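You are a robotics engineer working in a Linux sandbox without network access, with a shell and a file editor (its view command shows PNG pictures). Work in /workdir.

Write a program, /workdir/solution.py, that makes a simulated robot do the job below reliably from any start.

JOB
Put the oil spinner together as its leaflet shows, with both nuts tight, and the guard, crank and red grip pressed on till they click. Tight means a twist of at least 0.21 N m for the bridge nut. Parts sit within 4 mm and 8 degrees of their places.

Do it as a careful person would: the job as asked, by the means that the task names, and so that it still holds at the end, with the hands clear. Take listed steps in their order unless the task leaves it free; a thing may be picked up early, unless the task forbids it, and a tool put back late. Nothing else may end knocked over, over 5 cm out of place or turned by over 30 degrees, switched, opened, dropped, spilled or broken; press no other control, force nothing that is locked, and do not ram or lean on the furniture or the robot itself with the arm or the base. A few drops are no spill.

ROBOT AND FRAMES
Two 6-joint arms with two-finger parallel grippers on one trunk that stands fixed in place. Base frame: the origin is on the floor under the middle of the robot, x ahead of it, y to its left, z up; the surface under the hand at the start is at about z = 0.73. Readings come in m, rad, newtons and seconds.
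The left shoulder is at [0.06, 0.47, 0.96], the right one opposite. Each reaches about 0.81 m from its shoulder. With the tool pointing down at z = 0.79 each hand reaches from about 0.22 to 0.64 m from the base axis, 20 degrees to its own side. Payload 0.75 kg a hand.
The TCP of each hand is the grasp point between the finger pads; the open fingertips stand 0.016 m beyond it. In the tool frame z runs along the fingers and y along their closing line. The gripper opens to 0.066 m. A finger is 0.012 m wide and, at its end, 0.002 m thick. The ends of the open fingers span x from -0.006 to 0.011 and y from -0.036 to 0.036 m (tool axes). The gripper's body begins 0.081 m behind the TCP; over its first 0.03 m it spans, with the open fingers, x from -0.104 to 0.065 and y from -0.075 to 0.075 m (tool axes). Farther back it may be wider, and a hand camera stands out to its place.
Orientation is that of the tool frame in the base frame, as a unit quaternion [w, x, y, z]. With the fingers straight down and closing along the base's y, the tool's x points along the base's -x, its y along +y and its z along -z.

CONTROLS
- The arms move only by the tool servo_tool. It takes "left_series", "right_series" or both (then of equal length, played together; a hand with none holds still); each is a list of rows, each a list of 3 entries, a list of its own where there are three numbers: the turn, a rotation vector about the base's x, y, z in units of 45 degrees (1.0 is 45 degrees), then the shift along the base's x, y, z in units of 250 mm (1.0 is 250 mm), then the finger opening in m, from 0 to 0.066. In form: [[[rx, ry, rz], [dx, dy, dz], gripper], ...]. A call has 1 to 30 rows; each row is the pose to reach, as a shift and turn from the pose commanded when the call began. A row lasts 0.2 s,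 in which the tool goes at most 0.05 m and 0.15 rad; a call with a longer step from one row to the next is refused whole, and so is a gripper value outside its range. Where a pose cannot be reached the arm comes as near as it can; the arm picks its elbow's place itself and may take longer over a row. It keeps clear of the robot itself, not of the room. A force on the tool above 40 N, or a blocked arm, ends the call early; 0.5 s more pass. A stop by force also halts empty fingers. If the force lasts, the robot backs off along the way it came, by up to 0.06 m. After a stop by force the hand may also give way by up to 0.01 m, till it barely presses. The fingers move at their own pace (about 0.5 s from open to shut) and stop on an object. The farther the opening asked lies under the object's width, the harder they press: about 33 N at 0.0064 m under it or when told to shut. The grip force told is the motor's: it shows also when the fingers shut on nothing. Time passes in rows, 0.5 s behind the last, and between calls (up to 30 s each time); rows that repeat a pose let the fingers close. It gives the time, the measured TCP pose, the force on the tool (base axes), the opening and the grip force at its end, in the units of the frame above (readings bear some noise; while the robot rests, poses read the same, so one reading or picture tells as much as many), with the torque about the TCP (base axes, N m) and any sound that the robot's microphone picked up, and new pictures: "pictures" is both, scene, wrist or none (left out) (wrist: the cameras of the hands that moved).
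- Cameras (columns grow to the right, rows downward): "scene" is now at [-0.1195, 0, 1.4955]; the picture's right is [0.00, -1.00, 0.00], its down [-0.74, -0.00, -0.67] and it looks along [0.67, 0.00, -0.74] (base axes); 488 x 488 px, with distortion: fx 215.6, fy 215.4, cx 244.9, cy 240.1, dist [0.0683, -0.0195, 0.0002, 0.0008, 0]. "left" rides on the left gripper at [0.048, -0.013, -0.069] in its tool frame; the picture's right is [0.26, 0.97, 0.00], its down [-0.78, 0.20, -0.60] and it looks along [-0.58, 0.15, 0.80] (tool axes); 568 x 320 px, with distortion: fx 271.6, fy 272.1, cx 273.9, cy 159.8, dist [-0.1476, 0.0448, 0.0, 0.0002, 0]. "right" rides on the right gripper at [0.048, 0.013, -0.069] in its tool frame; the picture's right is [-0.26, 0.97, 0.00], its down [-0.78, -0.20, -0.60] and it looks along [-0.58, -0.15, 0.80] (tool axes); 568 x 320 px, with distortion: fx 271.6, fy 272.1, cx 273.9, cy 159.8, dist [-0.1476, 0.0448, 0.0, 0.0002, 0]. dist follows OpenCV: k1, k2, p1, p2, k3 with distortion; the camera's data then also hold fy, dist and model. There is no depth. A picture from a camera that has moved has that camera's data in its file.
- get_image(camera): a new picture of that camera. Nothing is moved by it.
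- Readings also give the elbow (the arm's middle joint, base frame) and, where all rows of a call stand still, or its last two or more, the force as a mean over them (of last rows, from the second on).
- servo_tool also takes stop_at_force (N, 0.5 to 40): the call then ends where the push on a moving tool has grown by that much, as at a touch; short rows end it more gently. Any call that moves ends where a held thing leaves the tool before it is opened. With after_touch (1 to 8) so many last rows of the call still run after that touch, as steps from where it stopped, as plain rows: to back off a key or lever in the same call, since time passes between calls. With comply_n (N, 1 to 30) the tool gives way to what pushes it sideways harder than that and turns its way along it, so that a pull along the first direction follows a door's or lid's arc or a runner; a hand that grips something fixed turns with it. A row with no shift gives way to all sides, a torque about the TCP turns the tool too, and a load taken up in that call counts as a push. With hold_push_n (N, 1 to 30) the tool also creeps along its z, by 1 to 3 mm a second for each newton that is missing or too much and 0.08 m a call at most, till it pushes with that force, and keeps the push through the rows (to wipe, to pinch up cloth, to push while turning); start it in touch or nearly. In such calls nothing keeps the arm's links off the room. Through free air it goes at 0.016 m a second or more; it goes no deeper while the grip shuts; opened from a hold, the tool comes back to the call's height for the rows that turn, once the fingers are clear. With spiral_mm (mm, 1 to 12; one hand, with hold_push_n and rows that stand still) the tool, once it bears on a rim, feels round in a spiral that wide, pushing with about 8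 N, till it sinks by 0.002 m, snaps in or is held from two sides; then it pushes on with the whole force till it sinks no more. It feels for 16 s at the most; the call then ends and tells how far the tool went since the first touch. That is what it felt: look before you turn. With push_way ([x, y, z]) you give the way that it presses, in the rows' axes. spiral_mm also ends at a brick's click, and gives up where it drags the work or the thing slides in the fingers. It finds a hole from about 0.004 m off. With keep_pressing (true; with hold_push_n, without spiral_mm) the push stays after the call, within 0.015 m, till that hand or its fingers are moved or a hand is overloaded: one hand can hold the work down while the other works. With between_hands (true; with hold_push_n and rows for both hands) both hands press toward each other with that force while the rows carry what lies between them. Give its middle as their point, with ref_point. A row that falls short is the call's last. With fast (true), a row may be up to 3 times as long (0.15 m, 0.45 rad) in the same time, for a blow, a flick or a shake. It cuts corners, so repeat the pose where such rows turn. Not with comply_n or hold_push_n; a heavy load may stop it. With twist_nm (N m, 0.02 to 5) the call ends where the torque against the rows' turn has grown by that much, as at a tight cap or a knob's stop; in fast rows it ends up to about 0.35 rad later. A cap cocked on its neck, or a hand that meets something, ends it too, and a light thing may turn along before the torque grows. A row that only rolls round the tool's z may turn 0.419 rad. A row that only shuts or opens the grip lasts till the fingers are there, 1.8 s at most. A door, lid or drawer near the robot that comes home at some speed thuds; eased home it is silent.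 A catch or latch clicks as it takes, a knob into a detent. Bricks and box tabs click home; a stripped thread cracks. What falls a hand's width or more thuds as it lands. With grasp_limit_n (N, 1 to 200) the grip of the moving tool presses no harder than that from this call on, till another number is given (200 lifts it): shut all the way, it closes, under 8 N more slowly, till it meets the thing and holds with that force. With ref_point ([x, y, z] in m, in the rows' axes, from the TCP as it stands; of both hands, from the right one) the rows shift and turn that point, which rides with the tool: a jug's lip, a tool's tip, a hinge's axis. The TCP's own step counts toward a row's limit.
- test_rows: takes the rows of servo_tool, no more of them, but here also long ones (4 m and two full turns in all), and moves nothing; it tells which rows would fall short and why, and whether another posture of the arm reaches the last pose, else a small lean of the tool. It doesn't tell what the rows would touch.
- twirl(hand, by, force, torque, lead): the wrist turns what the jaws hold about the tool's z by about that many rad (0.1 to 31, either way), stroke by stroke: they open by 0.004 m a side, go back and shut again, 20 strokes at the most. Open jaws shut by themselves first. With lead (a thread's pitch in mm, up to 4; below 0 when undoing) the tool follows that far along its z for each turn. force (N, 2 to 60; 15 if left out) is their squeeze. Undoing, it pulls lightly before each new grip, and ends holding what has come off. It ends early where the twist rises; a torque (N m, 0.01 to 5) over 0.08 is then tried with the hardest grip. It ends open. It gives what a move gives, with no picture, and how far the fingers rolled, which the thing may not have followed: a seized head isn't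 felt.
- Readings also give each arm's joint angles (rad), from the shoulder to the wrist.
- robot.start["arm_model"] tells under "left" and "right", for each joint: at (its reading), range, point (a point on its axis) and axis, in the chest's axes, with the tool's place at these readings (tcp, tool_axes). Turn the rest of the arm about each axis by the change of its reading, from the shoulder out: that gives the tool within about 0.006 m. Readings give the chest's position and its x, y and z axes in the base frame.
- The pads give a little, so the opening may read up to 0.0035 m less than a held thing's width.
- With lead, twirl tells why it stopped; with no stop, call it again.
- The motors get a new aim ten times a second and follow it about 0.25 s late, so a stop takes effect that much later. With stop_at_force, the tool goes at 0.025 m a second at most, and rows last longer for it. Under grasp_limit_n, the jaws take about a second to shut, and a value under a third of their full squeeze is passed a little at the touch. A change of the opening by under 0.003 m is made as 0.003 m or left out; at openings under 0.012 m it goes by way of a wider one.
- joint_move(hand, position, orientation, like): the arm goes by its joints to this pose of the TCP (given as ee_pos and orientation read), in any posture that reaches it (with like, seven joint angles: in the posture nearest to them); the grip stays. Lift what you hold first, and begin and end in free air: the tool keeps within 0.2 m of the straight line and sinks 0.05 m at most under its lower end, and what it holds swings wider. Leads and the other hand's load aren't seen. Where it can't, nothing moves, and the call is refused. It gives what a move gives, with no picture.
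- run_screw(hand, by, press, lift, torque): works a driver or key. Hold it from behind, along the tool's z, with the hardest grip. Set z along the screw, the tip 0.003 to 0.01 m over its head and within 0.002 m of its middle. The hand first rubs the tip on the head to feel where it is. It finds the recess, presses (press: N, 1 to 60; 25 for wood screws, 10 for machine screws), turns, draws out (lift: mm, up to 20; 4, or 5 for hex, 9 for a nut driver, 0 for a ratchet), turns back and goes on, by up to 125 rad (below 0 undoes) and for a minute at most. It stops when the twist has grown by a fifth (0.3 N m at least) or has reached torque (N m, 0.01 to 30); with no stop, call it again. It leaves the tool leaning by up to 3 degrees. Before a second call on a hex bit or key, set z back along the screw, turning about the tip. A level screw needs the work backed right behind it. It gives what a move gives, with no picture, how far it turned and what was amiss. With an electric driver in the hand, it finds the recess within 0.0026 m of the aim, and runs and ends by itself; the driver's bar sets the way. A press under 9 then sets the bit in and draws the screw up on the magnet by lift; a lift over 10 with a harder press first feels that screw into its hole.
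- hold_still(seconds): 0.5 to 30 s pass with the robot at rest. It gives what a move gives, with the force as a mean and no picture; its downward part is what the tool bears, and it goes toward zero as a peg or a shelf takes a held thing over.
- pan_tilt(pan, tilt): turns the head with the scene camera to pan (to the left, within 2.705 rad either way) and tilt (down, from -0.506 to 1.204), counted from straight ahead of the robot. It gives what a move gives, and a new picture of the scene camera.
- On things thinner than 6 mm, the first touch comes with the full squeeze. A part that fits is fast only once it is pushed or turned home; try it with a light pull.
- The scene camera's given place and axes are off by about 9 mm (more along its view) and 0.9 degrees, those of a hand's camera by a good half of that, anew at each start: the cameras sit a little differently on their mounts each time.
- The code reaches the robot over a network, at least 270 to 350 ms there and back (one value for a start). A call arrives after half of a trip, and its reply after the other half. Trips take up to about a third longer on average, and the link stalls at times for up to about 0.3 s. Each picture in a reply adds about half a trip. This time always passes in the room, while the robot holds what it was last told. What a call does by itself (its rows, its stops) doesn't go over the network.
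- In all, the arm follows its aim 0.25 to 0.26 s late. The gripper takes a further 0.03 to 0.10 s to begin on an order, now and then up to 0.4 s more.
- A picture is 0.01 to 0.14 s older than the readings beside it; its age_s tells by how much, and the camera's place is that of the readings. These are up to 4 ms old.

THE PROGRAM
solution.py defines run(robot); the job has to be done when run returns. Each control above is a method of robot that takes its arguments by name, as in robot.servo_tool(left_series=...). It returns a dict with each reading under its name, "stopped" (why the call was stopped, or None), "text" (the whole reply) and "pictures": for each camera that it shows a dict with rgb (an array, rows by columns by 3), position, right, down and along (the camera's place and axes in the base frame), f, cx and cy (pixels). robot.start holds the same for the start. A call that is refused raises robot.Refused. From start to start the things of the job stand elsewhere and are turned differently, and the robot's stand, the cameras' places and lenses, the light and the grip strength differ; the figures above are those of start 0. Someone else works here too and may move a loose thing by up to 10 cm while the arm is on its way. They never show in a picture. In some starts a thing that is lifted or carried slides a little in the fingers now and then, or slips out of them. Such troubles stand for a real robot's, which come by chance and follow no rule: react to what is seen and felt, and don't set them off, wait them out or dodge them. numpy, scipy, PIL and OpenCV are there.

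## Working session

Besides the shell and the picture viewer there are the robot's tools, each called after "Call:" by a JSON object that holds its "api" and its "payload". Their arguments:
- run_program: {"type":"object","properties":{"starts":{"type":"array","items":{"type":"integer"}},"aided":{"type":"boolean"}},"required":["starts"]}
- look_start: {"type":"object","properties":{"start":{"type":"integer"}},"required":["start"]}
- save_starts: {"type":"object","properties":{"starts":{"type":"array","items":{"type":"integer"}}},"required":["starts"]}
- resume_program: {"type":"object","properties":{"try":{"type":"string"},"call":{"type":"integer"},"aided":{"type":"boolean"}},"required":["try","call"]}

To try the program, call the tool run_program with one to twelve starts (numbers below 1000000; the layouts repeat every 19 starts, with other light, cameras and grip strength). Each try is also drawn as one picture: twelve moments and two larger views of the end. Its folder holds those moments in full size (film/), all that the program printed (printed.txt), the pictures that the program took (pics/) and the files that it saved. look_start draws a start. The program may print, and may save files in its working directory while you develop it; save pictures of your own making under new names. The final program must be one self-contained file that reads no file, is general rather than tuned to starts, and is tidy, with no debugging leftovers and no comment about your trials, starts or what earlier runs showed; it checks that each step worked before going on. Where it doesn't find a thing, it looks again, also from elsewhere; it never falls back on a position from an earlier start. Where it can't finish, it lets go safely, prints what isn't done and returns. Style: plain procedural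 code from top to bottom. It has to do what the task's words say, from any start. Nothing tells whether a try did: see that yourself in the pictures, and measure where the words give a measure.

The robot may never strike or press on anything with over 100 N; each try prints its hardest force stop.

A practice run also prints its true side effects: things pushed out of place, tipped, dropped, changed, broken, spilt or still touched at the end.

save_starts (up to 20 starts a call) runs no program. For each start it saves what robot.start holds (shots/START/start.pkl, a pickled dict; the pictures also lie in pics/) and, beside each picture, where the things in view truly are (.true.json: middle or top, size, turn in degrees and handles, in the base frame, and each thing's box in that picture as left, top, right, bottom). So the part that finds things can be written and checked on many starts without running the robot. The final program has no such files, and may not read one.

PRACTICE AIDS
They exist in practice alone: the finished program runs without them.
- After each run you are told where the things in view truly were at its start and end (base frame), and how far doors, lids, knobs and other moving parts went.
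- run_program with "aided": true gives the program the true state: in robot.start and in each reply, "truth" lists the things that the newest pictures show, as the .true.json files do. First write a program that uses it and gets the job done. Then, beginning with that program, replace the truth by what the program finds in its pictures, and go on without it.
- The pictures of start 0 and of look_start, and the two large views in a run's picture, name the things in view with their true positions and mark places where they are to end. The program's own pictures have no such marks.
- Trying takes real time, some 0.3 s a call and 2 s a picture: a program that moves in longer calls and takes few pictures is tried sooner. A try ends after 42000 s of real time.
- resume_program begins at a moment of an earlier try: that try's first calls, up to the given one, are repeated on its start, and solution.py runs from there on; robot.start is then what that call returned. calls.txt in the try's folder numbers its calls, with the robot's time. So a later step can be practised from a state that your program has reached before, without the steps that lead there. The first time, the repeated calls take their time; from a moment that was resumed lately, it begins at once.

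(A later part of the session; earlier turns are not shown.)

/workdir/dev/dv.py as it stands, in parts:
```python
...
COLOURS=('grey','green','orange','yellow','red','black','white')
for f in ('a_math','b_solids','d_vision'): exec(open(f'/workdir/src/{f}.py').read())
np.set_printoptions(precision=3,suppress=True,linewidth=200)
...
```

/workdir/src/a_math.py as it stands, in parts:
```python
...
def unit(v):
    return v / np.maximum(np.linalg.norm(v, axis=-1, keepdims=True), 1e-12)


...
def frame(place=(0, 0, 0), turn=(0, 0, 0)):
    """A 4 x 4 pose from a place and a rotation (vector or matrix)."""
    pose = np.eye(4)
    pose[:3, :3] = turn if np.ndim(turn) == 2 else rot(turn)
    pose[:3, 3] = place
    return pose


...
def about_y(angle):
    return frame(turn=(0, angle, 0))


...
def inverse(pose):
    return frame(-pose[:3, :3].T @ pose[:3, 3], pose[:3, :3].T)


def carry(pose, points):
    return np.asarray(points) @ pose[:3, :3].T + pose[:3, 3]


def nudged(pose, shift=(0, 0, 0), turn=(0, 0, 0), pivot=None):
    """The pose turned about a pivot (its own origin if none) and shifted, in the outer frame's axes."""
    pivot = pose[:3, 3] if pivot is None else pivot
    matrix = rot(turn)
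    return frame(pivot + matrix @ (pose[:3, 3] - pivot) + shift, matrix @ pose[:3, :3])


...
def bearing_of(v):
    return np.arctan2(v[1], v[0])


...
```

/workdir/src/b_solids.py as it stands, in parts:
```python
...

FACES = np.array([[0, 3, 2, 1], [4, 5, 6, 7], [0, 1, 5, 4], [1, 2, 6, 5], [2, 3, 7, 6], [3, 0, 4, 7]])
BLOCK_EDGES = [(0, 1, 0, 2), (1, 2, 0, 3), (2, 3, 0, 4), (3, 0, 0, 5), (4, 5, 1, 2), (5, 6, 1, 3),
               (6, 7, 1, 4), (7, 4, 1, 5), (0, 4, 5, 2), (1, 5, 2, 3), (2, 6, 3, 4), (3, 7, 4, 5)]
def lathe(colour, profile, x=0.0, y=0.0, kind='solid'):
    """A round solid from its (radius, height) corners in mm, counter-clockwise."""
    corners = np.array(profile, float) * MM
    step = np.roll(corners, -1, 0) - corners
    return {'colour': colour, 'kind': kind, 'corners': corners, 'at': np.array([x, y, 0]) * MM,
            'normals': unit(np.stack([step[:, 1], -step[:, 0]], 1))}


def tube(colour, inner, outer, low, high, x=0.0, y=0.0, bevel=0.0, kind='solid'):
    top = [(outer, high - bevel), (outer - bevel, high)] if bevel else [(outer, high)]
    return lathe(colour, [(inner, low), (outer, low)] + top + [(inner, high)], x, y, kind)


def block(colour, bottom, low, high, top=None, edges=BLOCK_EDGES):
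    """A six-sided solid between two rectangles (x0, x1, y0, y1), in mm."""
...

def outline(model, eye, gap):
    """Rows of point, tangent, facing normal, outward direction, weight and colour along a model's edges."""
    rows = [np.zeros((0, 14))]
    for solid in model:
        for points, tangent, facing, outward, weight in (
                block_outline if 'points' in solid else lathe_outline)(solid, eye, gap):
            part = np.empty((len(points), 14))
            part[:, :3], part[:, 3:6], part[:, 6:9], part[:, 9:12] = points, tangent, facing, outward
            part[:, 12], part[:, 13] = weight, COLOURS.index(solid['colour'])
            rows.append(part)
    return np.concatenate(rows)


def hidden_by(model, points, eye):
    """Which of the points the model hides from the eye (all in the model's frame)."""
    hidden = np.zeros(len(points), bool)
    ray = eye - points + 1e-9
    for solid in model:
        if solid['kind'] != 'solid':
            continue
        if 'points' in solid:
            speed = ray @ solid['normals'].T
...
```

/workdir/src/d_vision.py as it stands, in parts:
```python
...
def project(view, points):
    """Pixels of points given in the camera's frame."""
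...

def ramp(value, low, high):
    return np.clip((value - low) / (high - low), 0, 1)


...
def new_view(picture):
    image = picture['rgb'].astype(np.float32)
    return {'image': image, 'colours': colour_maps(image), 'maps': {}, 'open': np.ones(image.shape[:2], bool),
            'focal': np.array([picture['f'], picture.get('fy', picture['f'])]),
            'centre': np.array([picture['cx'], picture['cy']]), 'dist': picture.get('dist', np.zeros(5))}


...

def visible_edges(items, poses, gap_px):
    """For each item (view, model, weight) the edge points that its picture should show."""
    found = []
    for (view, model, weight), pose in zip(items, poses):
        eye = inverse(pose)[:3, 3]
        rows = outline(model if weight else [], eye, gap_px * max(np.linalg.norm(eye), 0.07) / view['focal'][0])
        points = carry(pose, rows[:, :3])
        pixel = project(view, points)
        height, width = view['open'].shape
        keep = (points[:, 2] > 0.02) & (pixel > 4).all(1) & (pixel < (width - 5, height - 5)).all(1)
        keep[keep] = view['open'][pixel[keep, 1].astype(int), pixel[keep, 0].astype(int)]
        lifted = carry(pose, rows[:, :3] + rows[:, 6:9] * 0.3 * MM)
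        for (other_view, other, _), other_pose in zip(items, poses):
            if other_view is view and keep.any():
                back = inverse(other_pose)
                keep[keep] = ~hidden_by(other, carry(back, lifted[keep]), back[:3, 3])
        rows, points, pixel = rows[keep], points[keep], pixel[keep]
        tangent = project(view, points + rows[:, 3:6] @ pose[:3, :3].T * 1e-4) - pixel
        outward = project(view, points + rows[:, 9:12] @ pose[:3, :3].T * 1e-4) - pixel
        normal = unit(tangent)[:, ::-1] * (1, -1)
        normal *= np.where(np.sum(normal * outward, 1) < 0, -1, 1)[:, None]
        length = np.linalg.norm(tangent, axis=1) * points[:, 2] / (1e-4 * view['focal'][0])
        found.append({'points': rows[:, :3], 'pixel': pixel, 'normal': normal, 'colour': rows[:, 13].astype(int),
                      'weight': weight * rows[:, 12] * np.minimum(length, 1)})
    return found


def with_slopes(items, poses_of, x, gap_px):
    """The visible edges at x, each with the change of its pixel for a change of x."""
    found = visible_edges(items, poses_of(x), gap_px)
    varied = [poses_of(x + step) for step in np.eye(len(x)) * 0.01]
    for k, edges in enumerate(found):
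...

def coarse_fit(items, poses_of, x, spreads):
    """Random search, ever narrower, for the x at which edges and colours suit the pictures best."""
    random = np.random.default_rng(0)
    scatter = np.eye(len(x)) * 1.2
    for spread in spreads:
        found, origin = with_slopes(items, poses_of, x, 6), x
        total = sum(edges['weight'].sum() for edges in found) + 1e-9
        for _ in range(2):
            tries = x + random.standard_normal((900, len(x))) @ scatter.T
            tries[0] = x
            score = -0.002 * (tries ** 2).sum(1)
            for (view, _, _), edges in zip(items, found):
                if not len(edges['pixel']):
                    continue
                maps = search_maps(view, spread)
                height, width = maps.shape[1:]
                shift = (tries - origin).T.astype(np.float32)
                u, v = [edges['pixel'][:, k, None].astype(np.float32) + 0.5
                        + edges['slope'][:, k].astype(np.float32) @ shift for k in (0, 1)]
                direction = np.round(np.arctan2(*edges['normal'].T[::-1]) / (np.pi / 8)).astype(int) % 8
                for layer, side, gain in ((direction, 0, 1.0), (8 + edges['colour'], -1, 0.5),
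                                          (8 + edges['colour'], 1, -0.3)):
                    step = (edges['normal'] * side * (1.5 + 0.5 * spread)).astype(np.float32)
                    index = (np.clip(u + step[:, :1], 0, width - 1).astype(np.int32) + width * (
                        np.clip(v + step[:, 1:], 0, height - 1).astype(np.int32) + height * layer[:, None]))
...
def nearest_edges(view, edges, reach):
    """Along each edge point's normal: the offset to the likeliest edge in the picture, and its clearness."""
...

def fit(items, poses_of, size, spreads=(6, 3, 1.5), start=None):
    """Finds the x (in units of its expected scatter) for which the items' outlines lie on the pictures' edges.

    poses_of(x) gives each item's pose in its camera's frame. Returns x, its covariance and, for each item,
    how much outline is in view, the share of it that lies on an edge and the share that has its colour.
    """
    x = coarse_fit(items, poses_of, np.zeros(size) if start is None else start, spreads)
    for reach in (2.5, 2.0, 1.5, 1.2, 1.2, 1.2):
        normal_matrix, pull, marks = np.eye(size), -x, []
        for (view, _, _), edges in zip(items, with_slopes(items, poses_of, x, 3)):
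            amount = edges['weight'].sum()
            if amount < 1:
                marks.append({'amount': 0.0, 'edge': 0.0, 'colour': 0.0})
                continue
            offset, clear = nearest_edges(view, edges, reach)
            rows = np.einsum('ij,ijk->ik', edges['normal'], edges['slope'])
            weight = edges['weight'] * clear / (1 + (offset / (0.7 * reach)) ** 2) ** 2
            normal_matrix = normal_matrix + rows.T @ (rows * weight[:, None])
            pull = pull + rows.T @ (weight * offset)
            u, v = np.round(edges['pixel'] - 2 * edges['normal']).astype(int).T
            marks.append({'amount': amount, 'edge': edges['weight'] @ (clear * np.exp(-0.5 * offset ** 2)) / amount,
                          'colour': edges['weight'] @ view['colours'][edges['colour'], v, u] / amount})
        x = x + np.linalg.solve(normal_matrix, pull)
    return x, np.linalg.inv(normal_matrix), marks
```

```bash
cd /workdir
python - <<'EOF'
s=open('/workdir/src/b_solids.py').read()
old=s[s.index("def outline(model"):s.index("def hidden_by")]
new='''def outline(model, eye, gap):
    """Rows of point, tangent, facing normal, outward direction, weight, colour and solid along a model's edges."""
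    rows = [np.zeros((0, 15))]
    for number, solid in enumerate(model):
        for points, tangent, facing, outward, weight in (
                block_outline if 'points' in solid else lathe_outline)(solid, eye, gap):
            part = np.empty((len(points), 15))
            part[:, :3], part[:, 3:6], part[:, 6:9], part[:, 9:12] = points, tangent, facing, outward
            part[:, 12], part[:, 13], part[:, 14] = weight, COLOURS.index(solid['colour']), number
            rows.append(part)
    return np.concatenate(rows)


'''
s=s.replace(old,new)
s+='''

def surface(model, gap=5 * MM):
    """Points strewn over a model's faces."""
    found = []
    for solid in model:
        if 'points' in solid:
            for a, b, c, d in solid['points'][FACES[1:]]:
                for s in np.linspace(0, 1, int(np.linalg.norm(d - a) / gap) + 2):
                    found.append(np.linspace(a + (d - a) * s, b + (c - b) * s, int(np.linalg.norm(b - a) / gap) + 2))
        elif solid['kind'] != 'hole':
            for a, b in zip(solid['corners'], np.roll(solid['corners'], -1, 0)):
                for r, z in np.linspace(a, b, int(np.linalg.norm(b - a) / gap) + 1, endpoint=False):
                    angle = np.linspace(0, 2 * np.pi, int(2 * np.pi * r / gap) + 3, endpoint=False)
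                    found.append(solid['at'] + np.stack([r * np.cos(angle), r * np.sin(angle), z + 0 * angle], 1))
    return np.concatenate(found)


def distance_to(solid, points):
    """The distances of points from a solid (from a round one: from the ring that encloses it)."""
    if 'points' in solid:
        beyond = solid['normals'] @ points.T - solid['offsets'][:, None]
    else:
        (r0, z0), (r1, z1) = solid['corners'].min(0), solid['corners'].max(0)
        r, z = np.hypot(*(points - solid['at']).T[:2]), points[:, 2]
        beyond = np.stack([r - r1, r0 - r, z - z1, z0 - z])
    return np.sqrt((np.maximum(beyond, 0) ** 2).sum(0)) + np.minimum(beyond.max(0), 0)
'''
s=s.replace("FACES = np.array","COLOURS = ('grey', 'green', 'orange', 'yellow', 'red', 'black', 'white')\nFACES = np.array",1)
open('/workdir/src/b_solids.py','w').write(s)

s=open('/workdir/src/d_vision.py').read()
a=s.index("def visible_edges"); b=s.index("def coarse_fit")
s=s[:a]+'''def visible_edges(items, poses, gap_px):
    """For each item (view, model, weight) the edge points that its picture should show."""
    outlines = []
    for (view, model, weight), pose in zip(items, poses):
        eye = inverse(pose)[:3, 3]
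        rows = outline(model if weight else [], eye, gap_px * max(np.linalg.norm(eye), 0.07) / view['focal'][0])
        outlines.append(rows[in_sight(view, carry(pose, rows[:, :3]))])
    owner = np.concatenate([np.full(len(rows), k) for k, rows in enumerate(outlines)])
    lifted = np.concatenate([carry(pose, rows[:, :3] + rows[:, 6:9] * 0.3 * MM) for rows, pose in zip(outlines, poses)])
    seen = np.ones(len(owner), bool)
    for (view, model, _), pose in zip(items, poses):
        test, back = seen & np.array([item[0] is view for item in items])[owner], inverse(pose)
        seen[test] = ~hidden_by(model, carry(back, lifted[test]), back[:3, 3])
    found = []
    for k, ((view, _, weight), pose) in enumerate(zip(items, poses)):
        rows = outlines[k][seen[owner == k]]
        points = carry(pose, rows[:, :3])
        pixel = project(view, points)
        tangent = project(view, points + rows[:, 3:6] @ pose[:3, :3].T * 1e-4) - pixel
        outward = project(view, points + rows[:, 9:12] @ pose[:3, :3].T * 1e-4) - pixel
        normal = unit(tangent)[:, ::-1] * (1, -1)
        normal *= np.where(np.sum(normal * outward, 1) < 0, -1, 1)[:, None]
        length = np.linalg.norm(tangent, axis=1) * points[:, 2] / (1e-4 * view['focal'][0])
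        moves = [axis + 0 * points for axis in np.eye(3)] + [np.cross(axis, points - pose[:3, 3]) for axis in np.eye(3)]
        found.append({'pixel': pixel, 'normal': normal, 'colour': rows[:, 13].astype(int), 'solid': rows[:, 14],
                      'weight': weight * rows[:, 12] * np.minimum(length, 1),
                      'slope': (project(view, points + np.array(moves) * 1e-5) - pixel).transpose(1, 2, 0) / 1e-5})
    return found


'''+s[b:]
s=s.replace("def coarse_fit(items, poses_of, x, spreads):","def coarse_fit(items, poses_of, twists, spreads):")
s=s.replace("    scatter = np.eye(len(x)) * 1.2\n","    x = np.zeros(twists.shape[2])\n    scatter = np.eye(len(x)) * 1.2\n")
s=s.replace("with_slopes(items, poses_of, x, 6), x","visible_edges(items, poses_of(x), 6), x")
s=s.replace("for (view, _, _), edges in zip(items, found):","for (view, _, _), edges, twist in zip(items, found, twists):")
s=s.replace("shift = (tries - origin).T.astype(np.float32)","shift = (twist @ (tries - origin).T).astype(np.float32)")
s=s[:s.index("def fit(")]+'''def fit(items, poses_of, size, spreads=(6, 3, 1.5)):
    """Finds the x (in units of its expected scatter) for which the items' outlines lie on the pictures' edges.

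    poses_of(x) gives each item's pose in its camera's frame. Returns x, its covariance and, for each item,
    how much outline is in view, how much of that lies on an edge and how much has its colour.
    """
    before = np.array(poses_of(np.zeros(size)))
    change = (np.array([poses_of(step) for step in np.eye(size) * 1e-3]) - before) / 1e-3
    spin = change[..., :3, :3] @ before[:, :3, :3].transpose(0, 2, 1)
    twists = np.concatenate([change[..., :3, 3], spin[..., [2, 0, 1], [1, 2, 0]]], 2).transpose(1, 2, 0)
    effect = np.concatenate([twist * [[1], [1], [1], [0.05], [0.05], [0.05]]
                             for twist, item in zip(twists, items) if item[2]])
    strengths, ways = np.linalg.svd(effect, full_matrices=False)[1:]
    ways = ways[:max(1, np.sum(strengths > 1 * MM))].T
    x = ways @ coarse_fit(items, lambda few: poses_of(ways @ few), twists @ ways, spreads)
    for reach in (2.5, 2.0, 1.5, 1.2, 1.2, 1.2):
        normal_matrix, pull, marks = np.eye(size), -x, np.zeros((len(items), 3))
        for (view, _, _), edges, twist, mark in zip(items, visible_edges(items, poses_of(x), 3), twists, marks):
            if len(edges['pixel']) < 2:
                continue
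            offset, clear = nearest_edges(view, edges, reach)
            weight = edges['weight'] * clear / (1 + (offset / (0.7 * reach)) ** 2) ** 2
            rows = np.c_[np.einsum('ij,ijk->ik', edges['normal'], edges['slope']), offset,
                         edges['normal'], np.ones(len(offset))]
            for solid in np.unique(edges['solid']):
                # Each solid may look a little shifted or swollen; the last three columns take that up.
                sums = rows.T @ (rows * (weight * (edges['solid'] == solid))[:, None])
                sums /= 1 + sums[9, 9] / 80
                sums = sums[:7, :7] - sums[:7, 7:] @ np.linalg.solve(sums[7:, 7:] + np.diag([16, 16, 4]), sums[7:, :7])
                normal_matrix = normal_matrix + twist.T @ sums[:6, :6] @ twist
                pull = pull + twist.T @ sums[:6, 6]
            u, v = np.round(edges['pixel'] - 2 * edges['normal']).astype(int).T
            mark[:] = edges['weight'] @ np.c_[rows[:, 9], clear * np.exp(-0.3 * offset ** 2),
                                              view['colours'][edges['colour'], v, u]]
        x = x + np.linalg.solve(normal_matrix, pull)
    return x, np.linalg.inv(normal_matrix), marks
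'''
s=s.replace("def ramp(value",'''def in_sight(view, points):
    """Which points (in the camera's frame) fall into the picture and beside the hand's own fingers."""
    pixel = project(view, points)
    height, width = view['open'].shape
    inside = (points[..., 2] > 0.02) & (pixel > 4).all(-1) & (pixel < (width - 5, height - 5)).all(-1)
    inside[inside] = view['open'][pixel[inside][:, 1].astype(int), pixel[inside][:, 0].astype(int)]
    return inside


def ramp(value''')
open('/workdir/src/d_vision_new.py','w').write(s)
EOF
mkdir -p dev/old && cp src/d_vision.py dev/old/ && mv src/d_vision_new.py src/d_vision.py
sed -i "s#for f in ('a_math','b_solids','d_vision'): exec(open(f'/workdir/src/{f}.py').read())#for f in ('src/a_math','src/b_solids','dev/old/d_vision'): exec(open(f'/workdir/{f}.py').read())#" dev/dv.py
cat > src/c_kit.py <<'EOF'


# ---------------------------------------------------------------- the kit and the hand

BOARD, TABLE = 0.738, 0.730
POST = 88.3
NUT = [lathe('black', [(4.25, 0), (13.2, 0), (14.6, 1.4), (14.6, 13.4), (13.2, 14.8), (4.25, 14.8)]),
       tube('yellow', 4.25, 8.75, 14.8, 15)]

# In the leaflet's order, all in mm. seat: the part's place on the base, from the foot of the spindle.
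# gates: heights at which it meets a guide on its way down. width, heights: where the pads take it.
# turns: in how many ways it can be turned about its axis and look the same (0: in any).
KIT = {
    'base': {'turns': 1, 'model': [
        block('green', (-123.4, 74.5, -104.5, 104.5), 3.5, 10.4), tube('green', 0, 44.7, 11, 44, bevel=1.4),
        tube('grey', 0, 4.85, 44, 112.7, bevel=2), tube('black', 18, 21.5, 11, 16, -95.5),
        *[tube('grey', 0, 6.9, 11, 151.6, 0, y) for y in (POST, -POST)],
        *[tube('grey', 0, 3.7, 151.6, 178, 0, y, bevel=1.5) for y in (POST, -POST)],
        *[tube('grey', 0, 2.5, 11, 58.5, -73.4, y, bevel=1.2) for y in (10.7, -10.7)]]},
    'cup': {'seat': (-95.5, 0, 12), 'gates': (50, 16), 'width': 35, 'heights': (20,), 'turns': 0, 'model': [
        lathe('yellow', [(0, 0), (15.9, 0), (17.6, 27), (14.5, 27), (14.5, 3), (0, 3)])]},
    'pan': {'seat': (0, 0, 44), 'gates': (113, 59), 'width': 21.6, 'heights': (14,), 'turns': 1, 'model': [
        lathe('grey', [(10.8, 0), (67.7, 0), (67.7, 28), (64.8, 28), (64.8, 3), (10.8, 3)]),
        tube('grey', 5.4, 10.8, 0, 14.3), block('grey', (-93.8, -67, -6.8, 6.8), 0, 9.2)]},
    'bush': {'seat': (0, 0, 58.3), 'gates': (113,), 'width': 26, 'heights': (11, 13), 'turns': 0, 'model': [
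        tube('white', 5.45, 13, 0.3, 13.9)]},
    'basket': {'seat': (0, 0, 72.3), 'gates': (113,), 'width': 11.8, 'heights': (75, 90), 'turns': 0, 'model': [
        lathe('grey', [(0, 0), (53.3, 0), (54, 48.6), (51.6, 48.6), (51.6, 3), (0, 3)]),
        tube('grey', 0, 10, 3, 46), tube('grey', 0, 5.9, 46, 118, bevel=1.5)]},
    'guard': {'seat': (0, 0, 64.6), 'gates': (121, 72), 'width': 2.1, 'heights': (53,), 'turns': 0, 'model': [
        lathe('orange', [(69, 0), (72.7, 0), (72.7, 11.6), (65.3, 11.6), (65.3, 7.4), (69, 7.4)]),
        tube('grey', 65.3, 67.4, 11.6, 66, kind='clear')]},
    'lid': {'seat': (0, 0, 124.1), 'gates': (190,), 'width': 33.8, 'heights': (21,), 'turns': 0, 'model': [
        lathe('orange', [(16.9, 0), (63, 0), (63, 6.5), (67.6, 6.5), (67.6, 9.7), (16.9, 9.7)]),
        tube('orange', 7.4, 16.9, 0, 24)]},
    'bridge': {'seat': (0, 0, 151.6), 'gates': (190, 178), 'width': 33.8, 'heights': (11,), 'turns': 2, 'model': [
        block('green', (-16.9, 16.9, -103.5, 103.5), 0.3, 11.7),
        *[tube('green', r, r + 3, 0, 12, 0, y, kind='hole') for r, y in ((10.5, 0), (4.8, POST), (4.8, -POST))]]},
    'right nut': {'seat': (0, -POST, 163.6), 'gates': (178,), 'width': 29, 'heights': (11, 13, 15), 'turns': 0,
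                  'model': NUT},
    'left nut': {'seat': (0, POST, 163.6), 'gates': (178,), 'width': 29, 'heights': (11, 13, 15), 'turns': 0,
                 'model': NUT},
    'bearing': {'seat': (0, 0, 150.8), 'gates': (190,), 'width': 30, 'heights': (17,), 'turns': 0, 'model': [
        lathe('yellow', [(6.55, 0), (8.6, 0), (9.7, 1.5), (9.7, 12.8), (15, 12.8), (15, 20.8), (6.55, 20.8)])]},
    'crank': {'seat': (0, 0, 174), 'gates': (190,), 'width': 27.6, 'heights': (13, 21), 'turns': 1, 'model': [
        tube('black', 0, 13.8, 0, 19.5, bevel=1), block('black', (9, 59.3, -9.8, 9.8), 1.5, 11),
        tube('grey', 0, 3.9, 11, 28, 48.7, bevel=1.2)]},
    'grip': {'seat': (48.7, 0, 186), 'gates': (202,), 'width': 24.2, 'heights': (25,), 'turns': 0, 'model': [
        lathe('red', [(0, 0), (9, 0), (10, 1.2), (10.01, 17.3), (12.15, 24.4), (11.95, 30), (8.6, 33), (0, 33)])]},
}
PARTS = list(KIT)[1:]
NUTS = ('right nut', 'left nut')
SMALL = ('cup', 'bush', 'bearing', 'grip') + NUTS
CLOUDS = {name: surface(KIT[name]['model']) for name in KIT}
MIDDLES = {name: (cloud.min(0) + cloud.max(0)) / 2 for name, cloud in CLOUDS.items()}
SIZES = {name: np.linalg.norm(cloud - MIDDLES[name], axis=1).max() for name, cloud in CLOUDS.items()}

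# The hand in its tool frame. A finger's sections: z, x from and to, y from and to (outward from the pad).
PAD = np.array([3.2, 0, 8.5]) * MM
WIDE = 0.066
FINGER = [(15.3, -1.5, 8.5, 0, 1.8), (-22, -14.5, 16, 3.6, 17.9), (-46, -27, 27, 4, 22), (-77, -24, 24, 4, 24)]
HAND_BODY = [block('black', (-22, 21, -76, 76), -110, -77), block('black', (-39, 22, -26, 26), -165, -88),
             block('black', (20, 64, -23, 23), -91, -68), block('black', (-105, -39, -27, 27), -140, -93),
             block('black', (-36, 36, -36, 36), -230, -150)]
ROBOT_CLOUD = surface([block('black', (90, 178, -600, 600), 790, 833)]
                      + [tube('black', 0, 75, 833, 990, 60, y) for y in (470, -470)], 12 * MM)


def fingers(opening, pieces=3):
    """The two fingers as blocks, from the tips upward."""
    solids = []
    for low, high in zip(FINGER[1:pieces + 1], FINGER):
        for side in (1, -1):
            bottom, top = [(x0, x1, *sorted(side * (opening / 2 / MM + y) for y in span))
                           for _, x0, x1, *span in (low, high)]
            solids.append(block('black', bottom, low[0], high[0], top, BLOCK_EDGES[4:] if high[0] > 0 else []))
    return solids
EOF
cat > src/e_state.py <<'EOF'


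# ---------------------------------------------------------------- the arms and what is known of the room

SHOULDER = {'left': np.array([0.06, 0.47, 0.96]), 'right': np.array([0.06, -0.47, 0.96])}
MIRROR = {'left': np.array([-1, 1, 1, -1, 1, -1.0]), 'right': np.ones(6)}
UPPER_ARM, FOREARM, HAND_LENGTH, BEND = 0.3059, 0.3, 0.1997, 0.196
LOWEST = np.array([-3.054, -1.815, 0.035, -3.054, -1.8326, -3.054])
HIGHEST = np.array([3.054, 1.2217, 3.1067, 3.054, 2.199, 3.054])

# How far an arm's readings may be off: joint offsets, shift of the arm, fixed error of the tool,
# error of the tool that changes with the posture, sag of the shoulder.
ARM_SCATTER = np.r_[np.array([1.2, 0.6, 0.6, 3, 2, 3]) * DEG, [4 * MM] * 3, [0.7 * MM] * 3, [0.3 * DEG] * 3,
                    [0.5 * MM] * 3, [0.15 * DEG] * 3, 0.7 * DEG]

# All errors and places form one estimate with one covariance; SLOTS tells whose rows are which.
SLOTS = {**{hand: np.arange(22) + 22 * k for k, hand in enumerate(HANDS)},
         **{name: np.arange(6) + 44 + 6 * k for k, name in enumerate(KIT)}}
COVARIANCE = np.zeros((44 + 6 * len(KIT),) * 2)
ARMS = {}       # hand -> readings, errors, camera mount and last command
THINGS = {}     # name -> 'on' (table, base or a hand) and 'pose' (in the frame of that)
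ROOM = {}       # the robot, the places to keep out of, the sounds heard


def forward(hand, joints):
    q = joints * MIRROR[hand]
    return (frame(SHOULDER[hand], UP * q[0]) @ about_y(q[1] + BEND) @ frame(UP * UPPER_ARM, (0, q[2] - BEND, 0))
            @ frame(UP * FOREARM, UP * q[3]) @ about_y(q[4]) @ frame(UP * HAND_LENGTH, UP * q[5]))


def backward(hand, pose):
    """The joints, elbow up and wrist bent forward, for a pose; the arm is straight where that is too far."""
    wrist = pose[:3, 3] - pose[:3, 2] * HAND_LENGTH - SHOULDER[hand]
    bend = np.arccos(np.clip((wrist @ wrist - UPPER_ARM ** 2 - FOREARM ** 2) / (2 * UPPER_ARM * FOREARM), -1, 1))
    lean = (np.arctan2(np.hypot(wrist[0], wrist[1]), wrist[2])
            - np.arctan2(FOREARM * np.sin(bend), UPPER_ARM + FOREARM * np.cos(bend)))
    rest = rot((0, -lean - bend, 0)) @ rot(-UP * bearing_of(wrist)) @ pose[:3, :3]
    return MIRROR[hand] * [bearing_of(wrist), lean - BEND, bend + BEND, bearing_of(rest[:, 2]),
                           np.arccos(np.clip(rest[2, 2], -1, 1)), np.arctan2(rest[2, 1], -rest[2, 0])]


def joint_errors(errors, joints):
    stretch = 0.5 * (np.sin(joints[1] + BEND) + np.sin(joints[1] + joints[2])) - 0.5
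    return errors[:6] + (0, errors[21] * stretch, 0, 0, 0, 0)


def tool_error(errors):
    return frame(errors[9:12] + errors[15:18], errors[12:15] + errors[18:21])


def tool_pose(hand, arm=None, change=0):
    """Where the tool truly is at the arm's readings."""
    arm, errors = arm or ARMS[hand], ARMS[hand]['errors'] + change
    return (frame(errors[6:9]) @ forward(hand, arm['joints'] + joint_errors(errors, arm['joints']))
            @ arm['rest'] @ tool_error(errors))


def joints_for(hand, pose):
    """The readings at which the tool truly has this pose."""
    errors = ARMS[hand]['errors']
    joints = backward(hand, frame(-errors[6:9]) @ pose @ inverse(tool_error(errors)))
    return joints - joint_errors(errors, joints)


def pose_at(hand, joints):
    return tool_pose(hand, {'joints': joints, 'rest': np.eye(4)})


def take_readings(reply):
    for hand, arm in ARMS.items():
        if hand + '_joint angles' in reply:
            w, x, y, z = reply[hand + '_orientation']
            read = frame(reply[hand + '_ee_pos'], Rotation.from_quat([x, y, z, w]).as_matrix())
            arm['joints'] = np.delete(np.array(reply[hand + '_joint angles']), 2)
            arm['rest'] = inverse(forward(hand, arm['joints'])) @ read
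            arm['opening'] = reply[hand + '_opening']
            arm['force'] = np.array(reply.get(hand + '_mean force', reply[hand + '_ft_force']))
            arm['torque'] = np.array(reply[hand + '_wrist_torque'])
    return reply


def holding(hand):
    return next((name for name, thing in THINGS.items() if thing['on'] == hand), None)


def things_on(support):
    return [name for name, thing in THINGS.items() if thing['on'] == support]


def varied(name, change):
    """A thing's pose on its support, shifted and turned (about the pads, or its middle)."""
    thing = THINGS[name]
    pivot = PAD if thing['on'] in HANDS else carry(thing['pose'], MIDDLES[name])
    return nudged(thing['pose'], change[SLOTS[name][:3]], change[SLOTS[name][3:]], pivot)


def pose_of(name, tools=None, change=np.zeros(len(COVARIANCE))):
    support = THINGS[name]['on']
    if support in HANDS:
        return (tools[support] if tools else tool_pose(support)) @ varied(name, change)
    return (pose_of('base', tools, change) if support == 'base' else np.eye(4)) @ varied(name, change)


def middle_of(name):
    return carry(pose_of(name), MIDDLES[name])


def doubt(name, shift, turn):
    """Allows for a thing to have moved by so many mm and degrees, along and about its support's axes."""
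    COVARIANCE[SLOTS[name], SLOTS[name]] += np.r_[np.ones(3) * shift * MM, np.ones(3) * turn * DEG] ** 2 + 1e-12


def believe(name, support, pose, shift, turn):
    THINGS[name] = {'on': support, 'pose': pose}
    COVARIANCE[SLOTS[name]] = COVARIANCE[:, SLOTS[name]] = 0
    doubt(name, shift, turn)


def hand_view(hand):
    """A new picture of a hand's camera, with the readings that go with it and the hand's own fingers masked."""
    arm = ARMS[hand]
    view = new_view(ROOM['robot'].get_image(camera=hand)['pictures'][hand])
    view.update(hand=hand, arms={each: dict(ARMS[each]) for each in HANDS})
    mask_fingers(view)
    keep = np.exp(-np.abs(arm['joints'] - arm['seen at']) @ (2, 2, 2, 1, 1, 0.5) - 0.02)
    rows = SLOTS[hand][15:21]
    COVARIANCE[rows] *= keep
    COVARIANCE[:, rows] *= keep
    COVARIANCE[rows, rows] += (1 - keep ** 2) * ARM_SCATTER[15:21] ** 2
    arm['errors'][15:21] *= keep
    arm['seen at'] = arm['joints']
    return view


def mask_fingers(view):
    covered = np.zeros(view['open'].shape, np.uint8)
    for solid in fingers(view['arms'][view['hand']]['opening']):
        corners = carry(inverse(ARMS[view['hand']]['mount']), solid['points'])
        slices = np.linspace(corners[:4], corners[4:], 5)
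        for pair in np.concatenate([slices[:-1], slices[1:]], 1):
            if pair[:, 2].min() > 0.01:
                cv2.fillConvexPoly(covered, cv2.convexHull(project(view, pair).astype(np.int32)), 1)
    view['open'] = cv2.dilate(covered, np.ones((7, 7), np.uint8)) == 0


def camera_pose(view):
    if 'hand' not in view:
        return view['pose']
    return tool_pose(view['hand'], view['arms'][view['hand']]) @ ARMS[view['hand']]['mount']


def in_line(eye, name, other):
    """Whether the other thing may hide some of the named one."""
    a, b = middle_of(name) - eye, middle_of(other) - eye
    far, near = np.linalg.norm(a), np.linalg.norm(b)
    return (near - SIZES[other] < far + SIZES[name]
            and np.linalg.norm(a / far - b / near) < 1.2 * (SIZES[name] / far + SIZES[other] / near))


def weigh(views, names, spreads=(6, 3, 1.5)):
    """Fits the named things, and with them the arms' errors, to hand pictures; changes nothing yet."""
    entries, rows = [], [SLOTS[name] for name in names]
    for k, view in enumerate(views):
        eye, other = camera_pose(view)[:3, 3], OTHER[view['hand']]
        entries += [(k, name, KIT[name]['model'], float(name in names)) for name in THINGS
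                    if any(in_line(eye, wanted, name) for wanted in names)]
        at_work = np.linalg.norm(tool_pose(other, view['arms'][other])[:3, 3] - eye) < 0.3
        entries += [(k, other, fingers(view['arms'][other]['opening']) + HAND_BODY, 0.5)] * int(at_work)
        rows += [SLOTS[view['hand']]] + [SLOTS[other]] * int(at_work or holding(other) in names)
    rows = np.unique(np.concatenate(rows))
    root = np.linalg.cholesky(COVARIANCE[np.ix_(rows, rows)])
    basis = np.linalg.solve(root, COVARIANCE[rows]).T

    def poses_of(x):
        change = basis @ x
        tools = [{hand: tool_pose(hand, view['arms'][hand], change[SLOTS[hand]]) for hand in HANDS} for view in views]
        eyes = [inverse(both[view['hand']] @ ARMS[view['hand']]['mount']) for both, view in zip(tools, views)]
        return [eyes[k] @ (tools[k][name] if name in HANDS else pose_of(name, tools[k], change))
                for k, name, _, _ in entries]

    x, covariance, marks = fit([(views[k], model, weight) for k, _, model, weight in entries],
                               poses_of, len(rows), spreads)
    scores = {}
    for name in names:
        amount, edge, colour = marks[[entry[1] == name for entry in entries]].sum(0)
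        scores[name] = edge / (amount + 6) * min(1, 0.3 + colour / (amount + 1e-9))
    return {'change': basis @ x, 'learnt': basis @ (np.eye(len(x)) - covariance) @ basis.T, 'scores': scores,
            'surprise': x @ x}


def adopt(trial):
    for hand in HANDS:
        ARMS[hand]['errors'] = ARMS[hand]['errors'] + trial['change'][SLOTS[hand]]
    for name in THINGS:
        THINGS[name]['pose'] = varied(name, trial['change'])
    COVARIANCE[:] -= trial['learnt']


def observe(views, names, least=0.45):
    """Learns from the pictures if they show the first of the named things about where it is thought to be."""
    trial = weigh(views, names)
    if trial['scores'][names[0]] >= least:
        adopt(trial)
    return trial['scores'][names[0]] >= least
EOF
```

```text
(no output)
```

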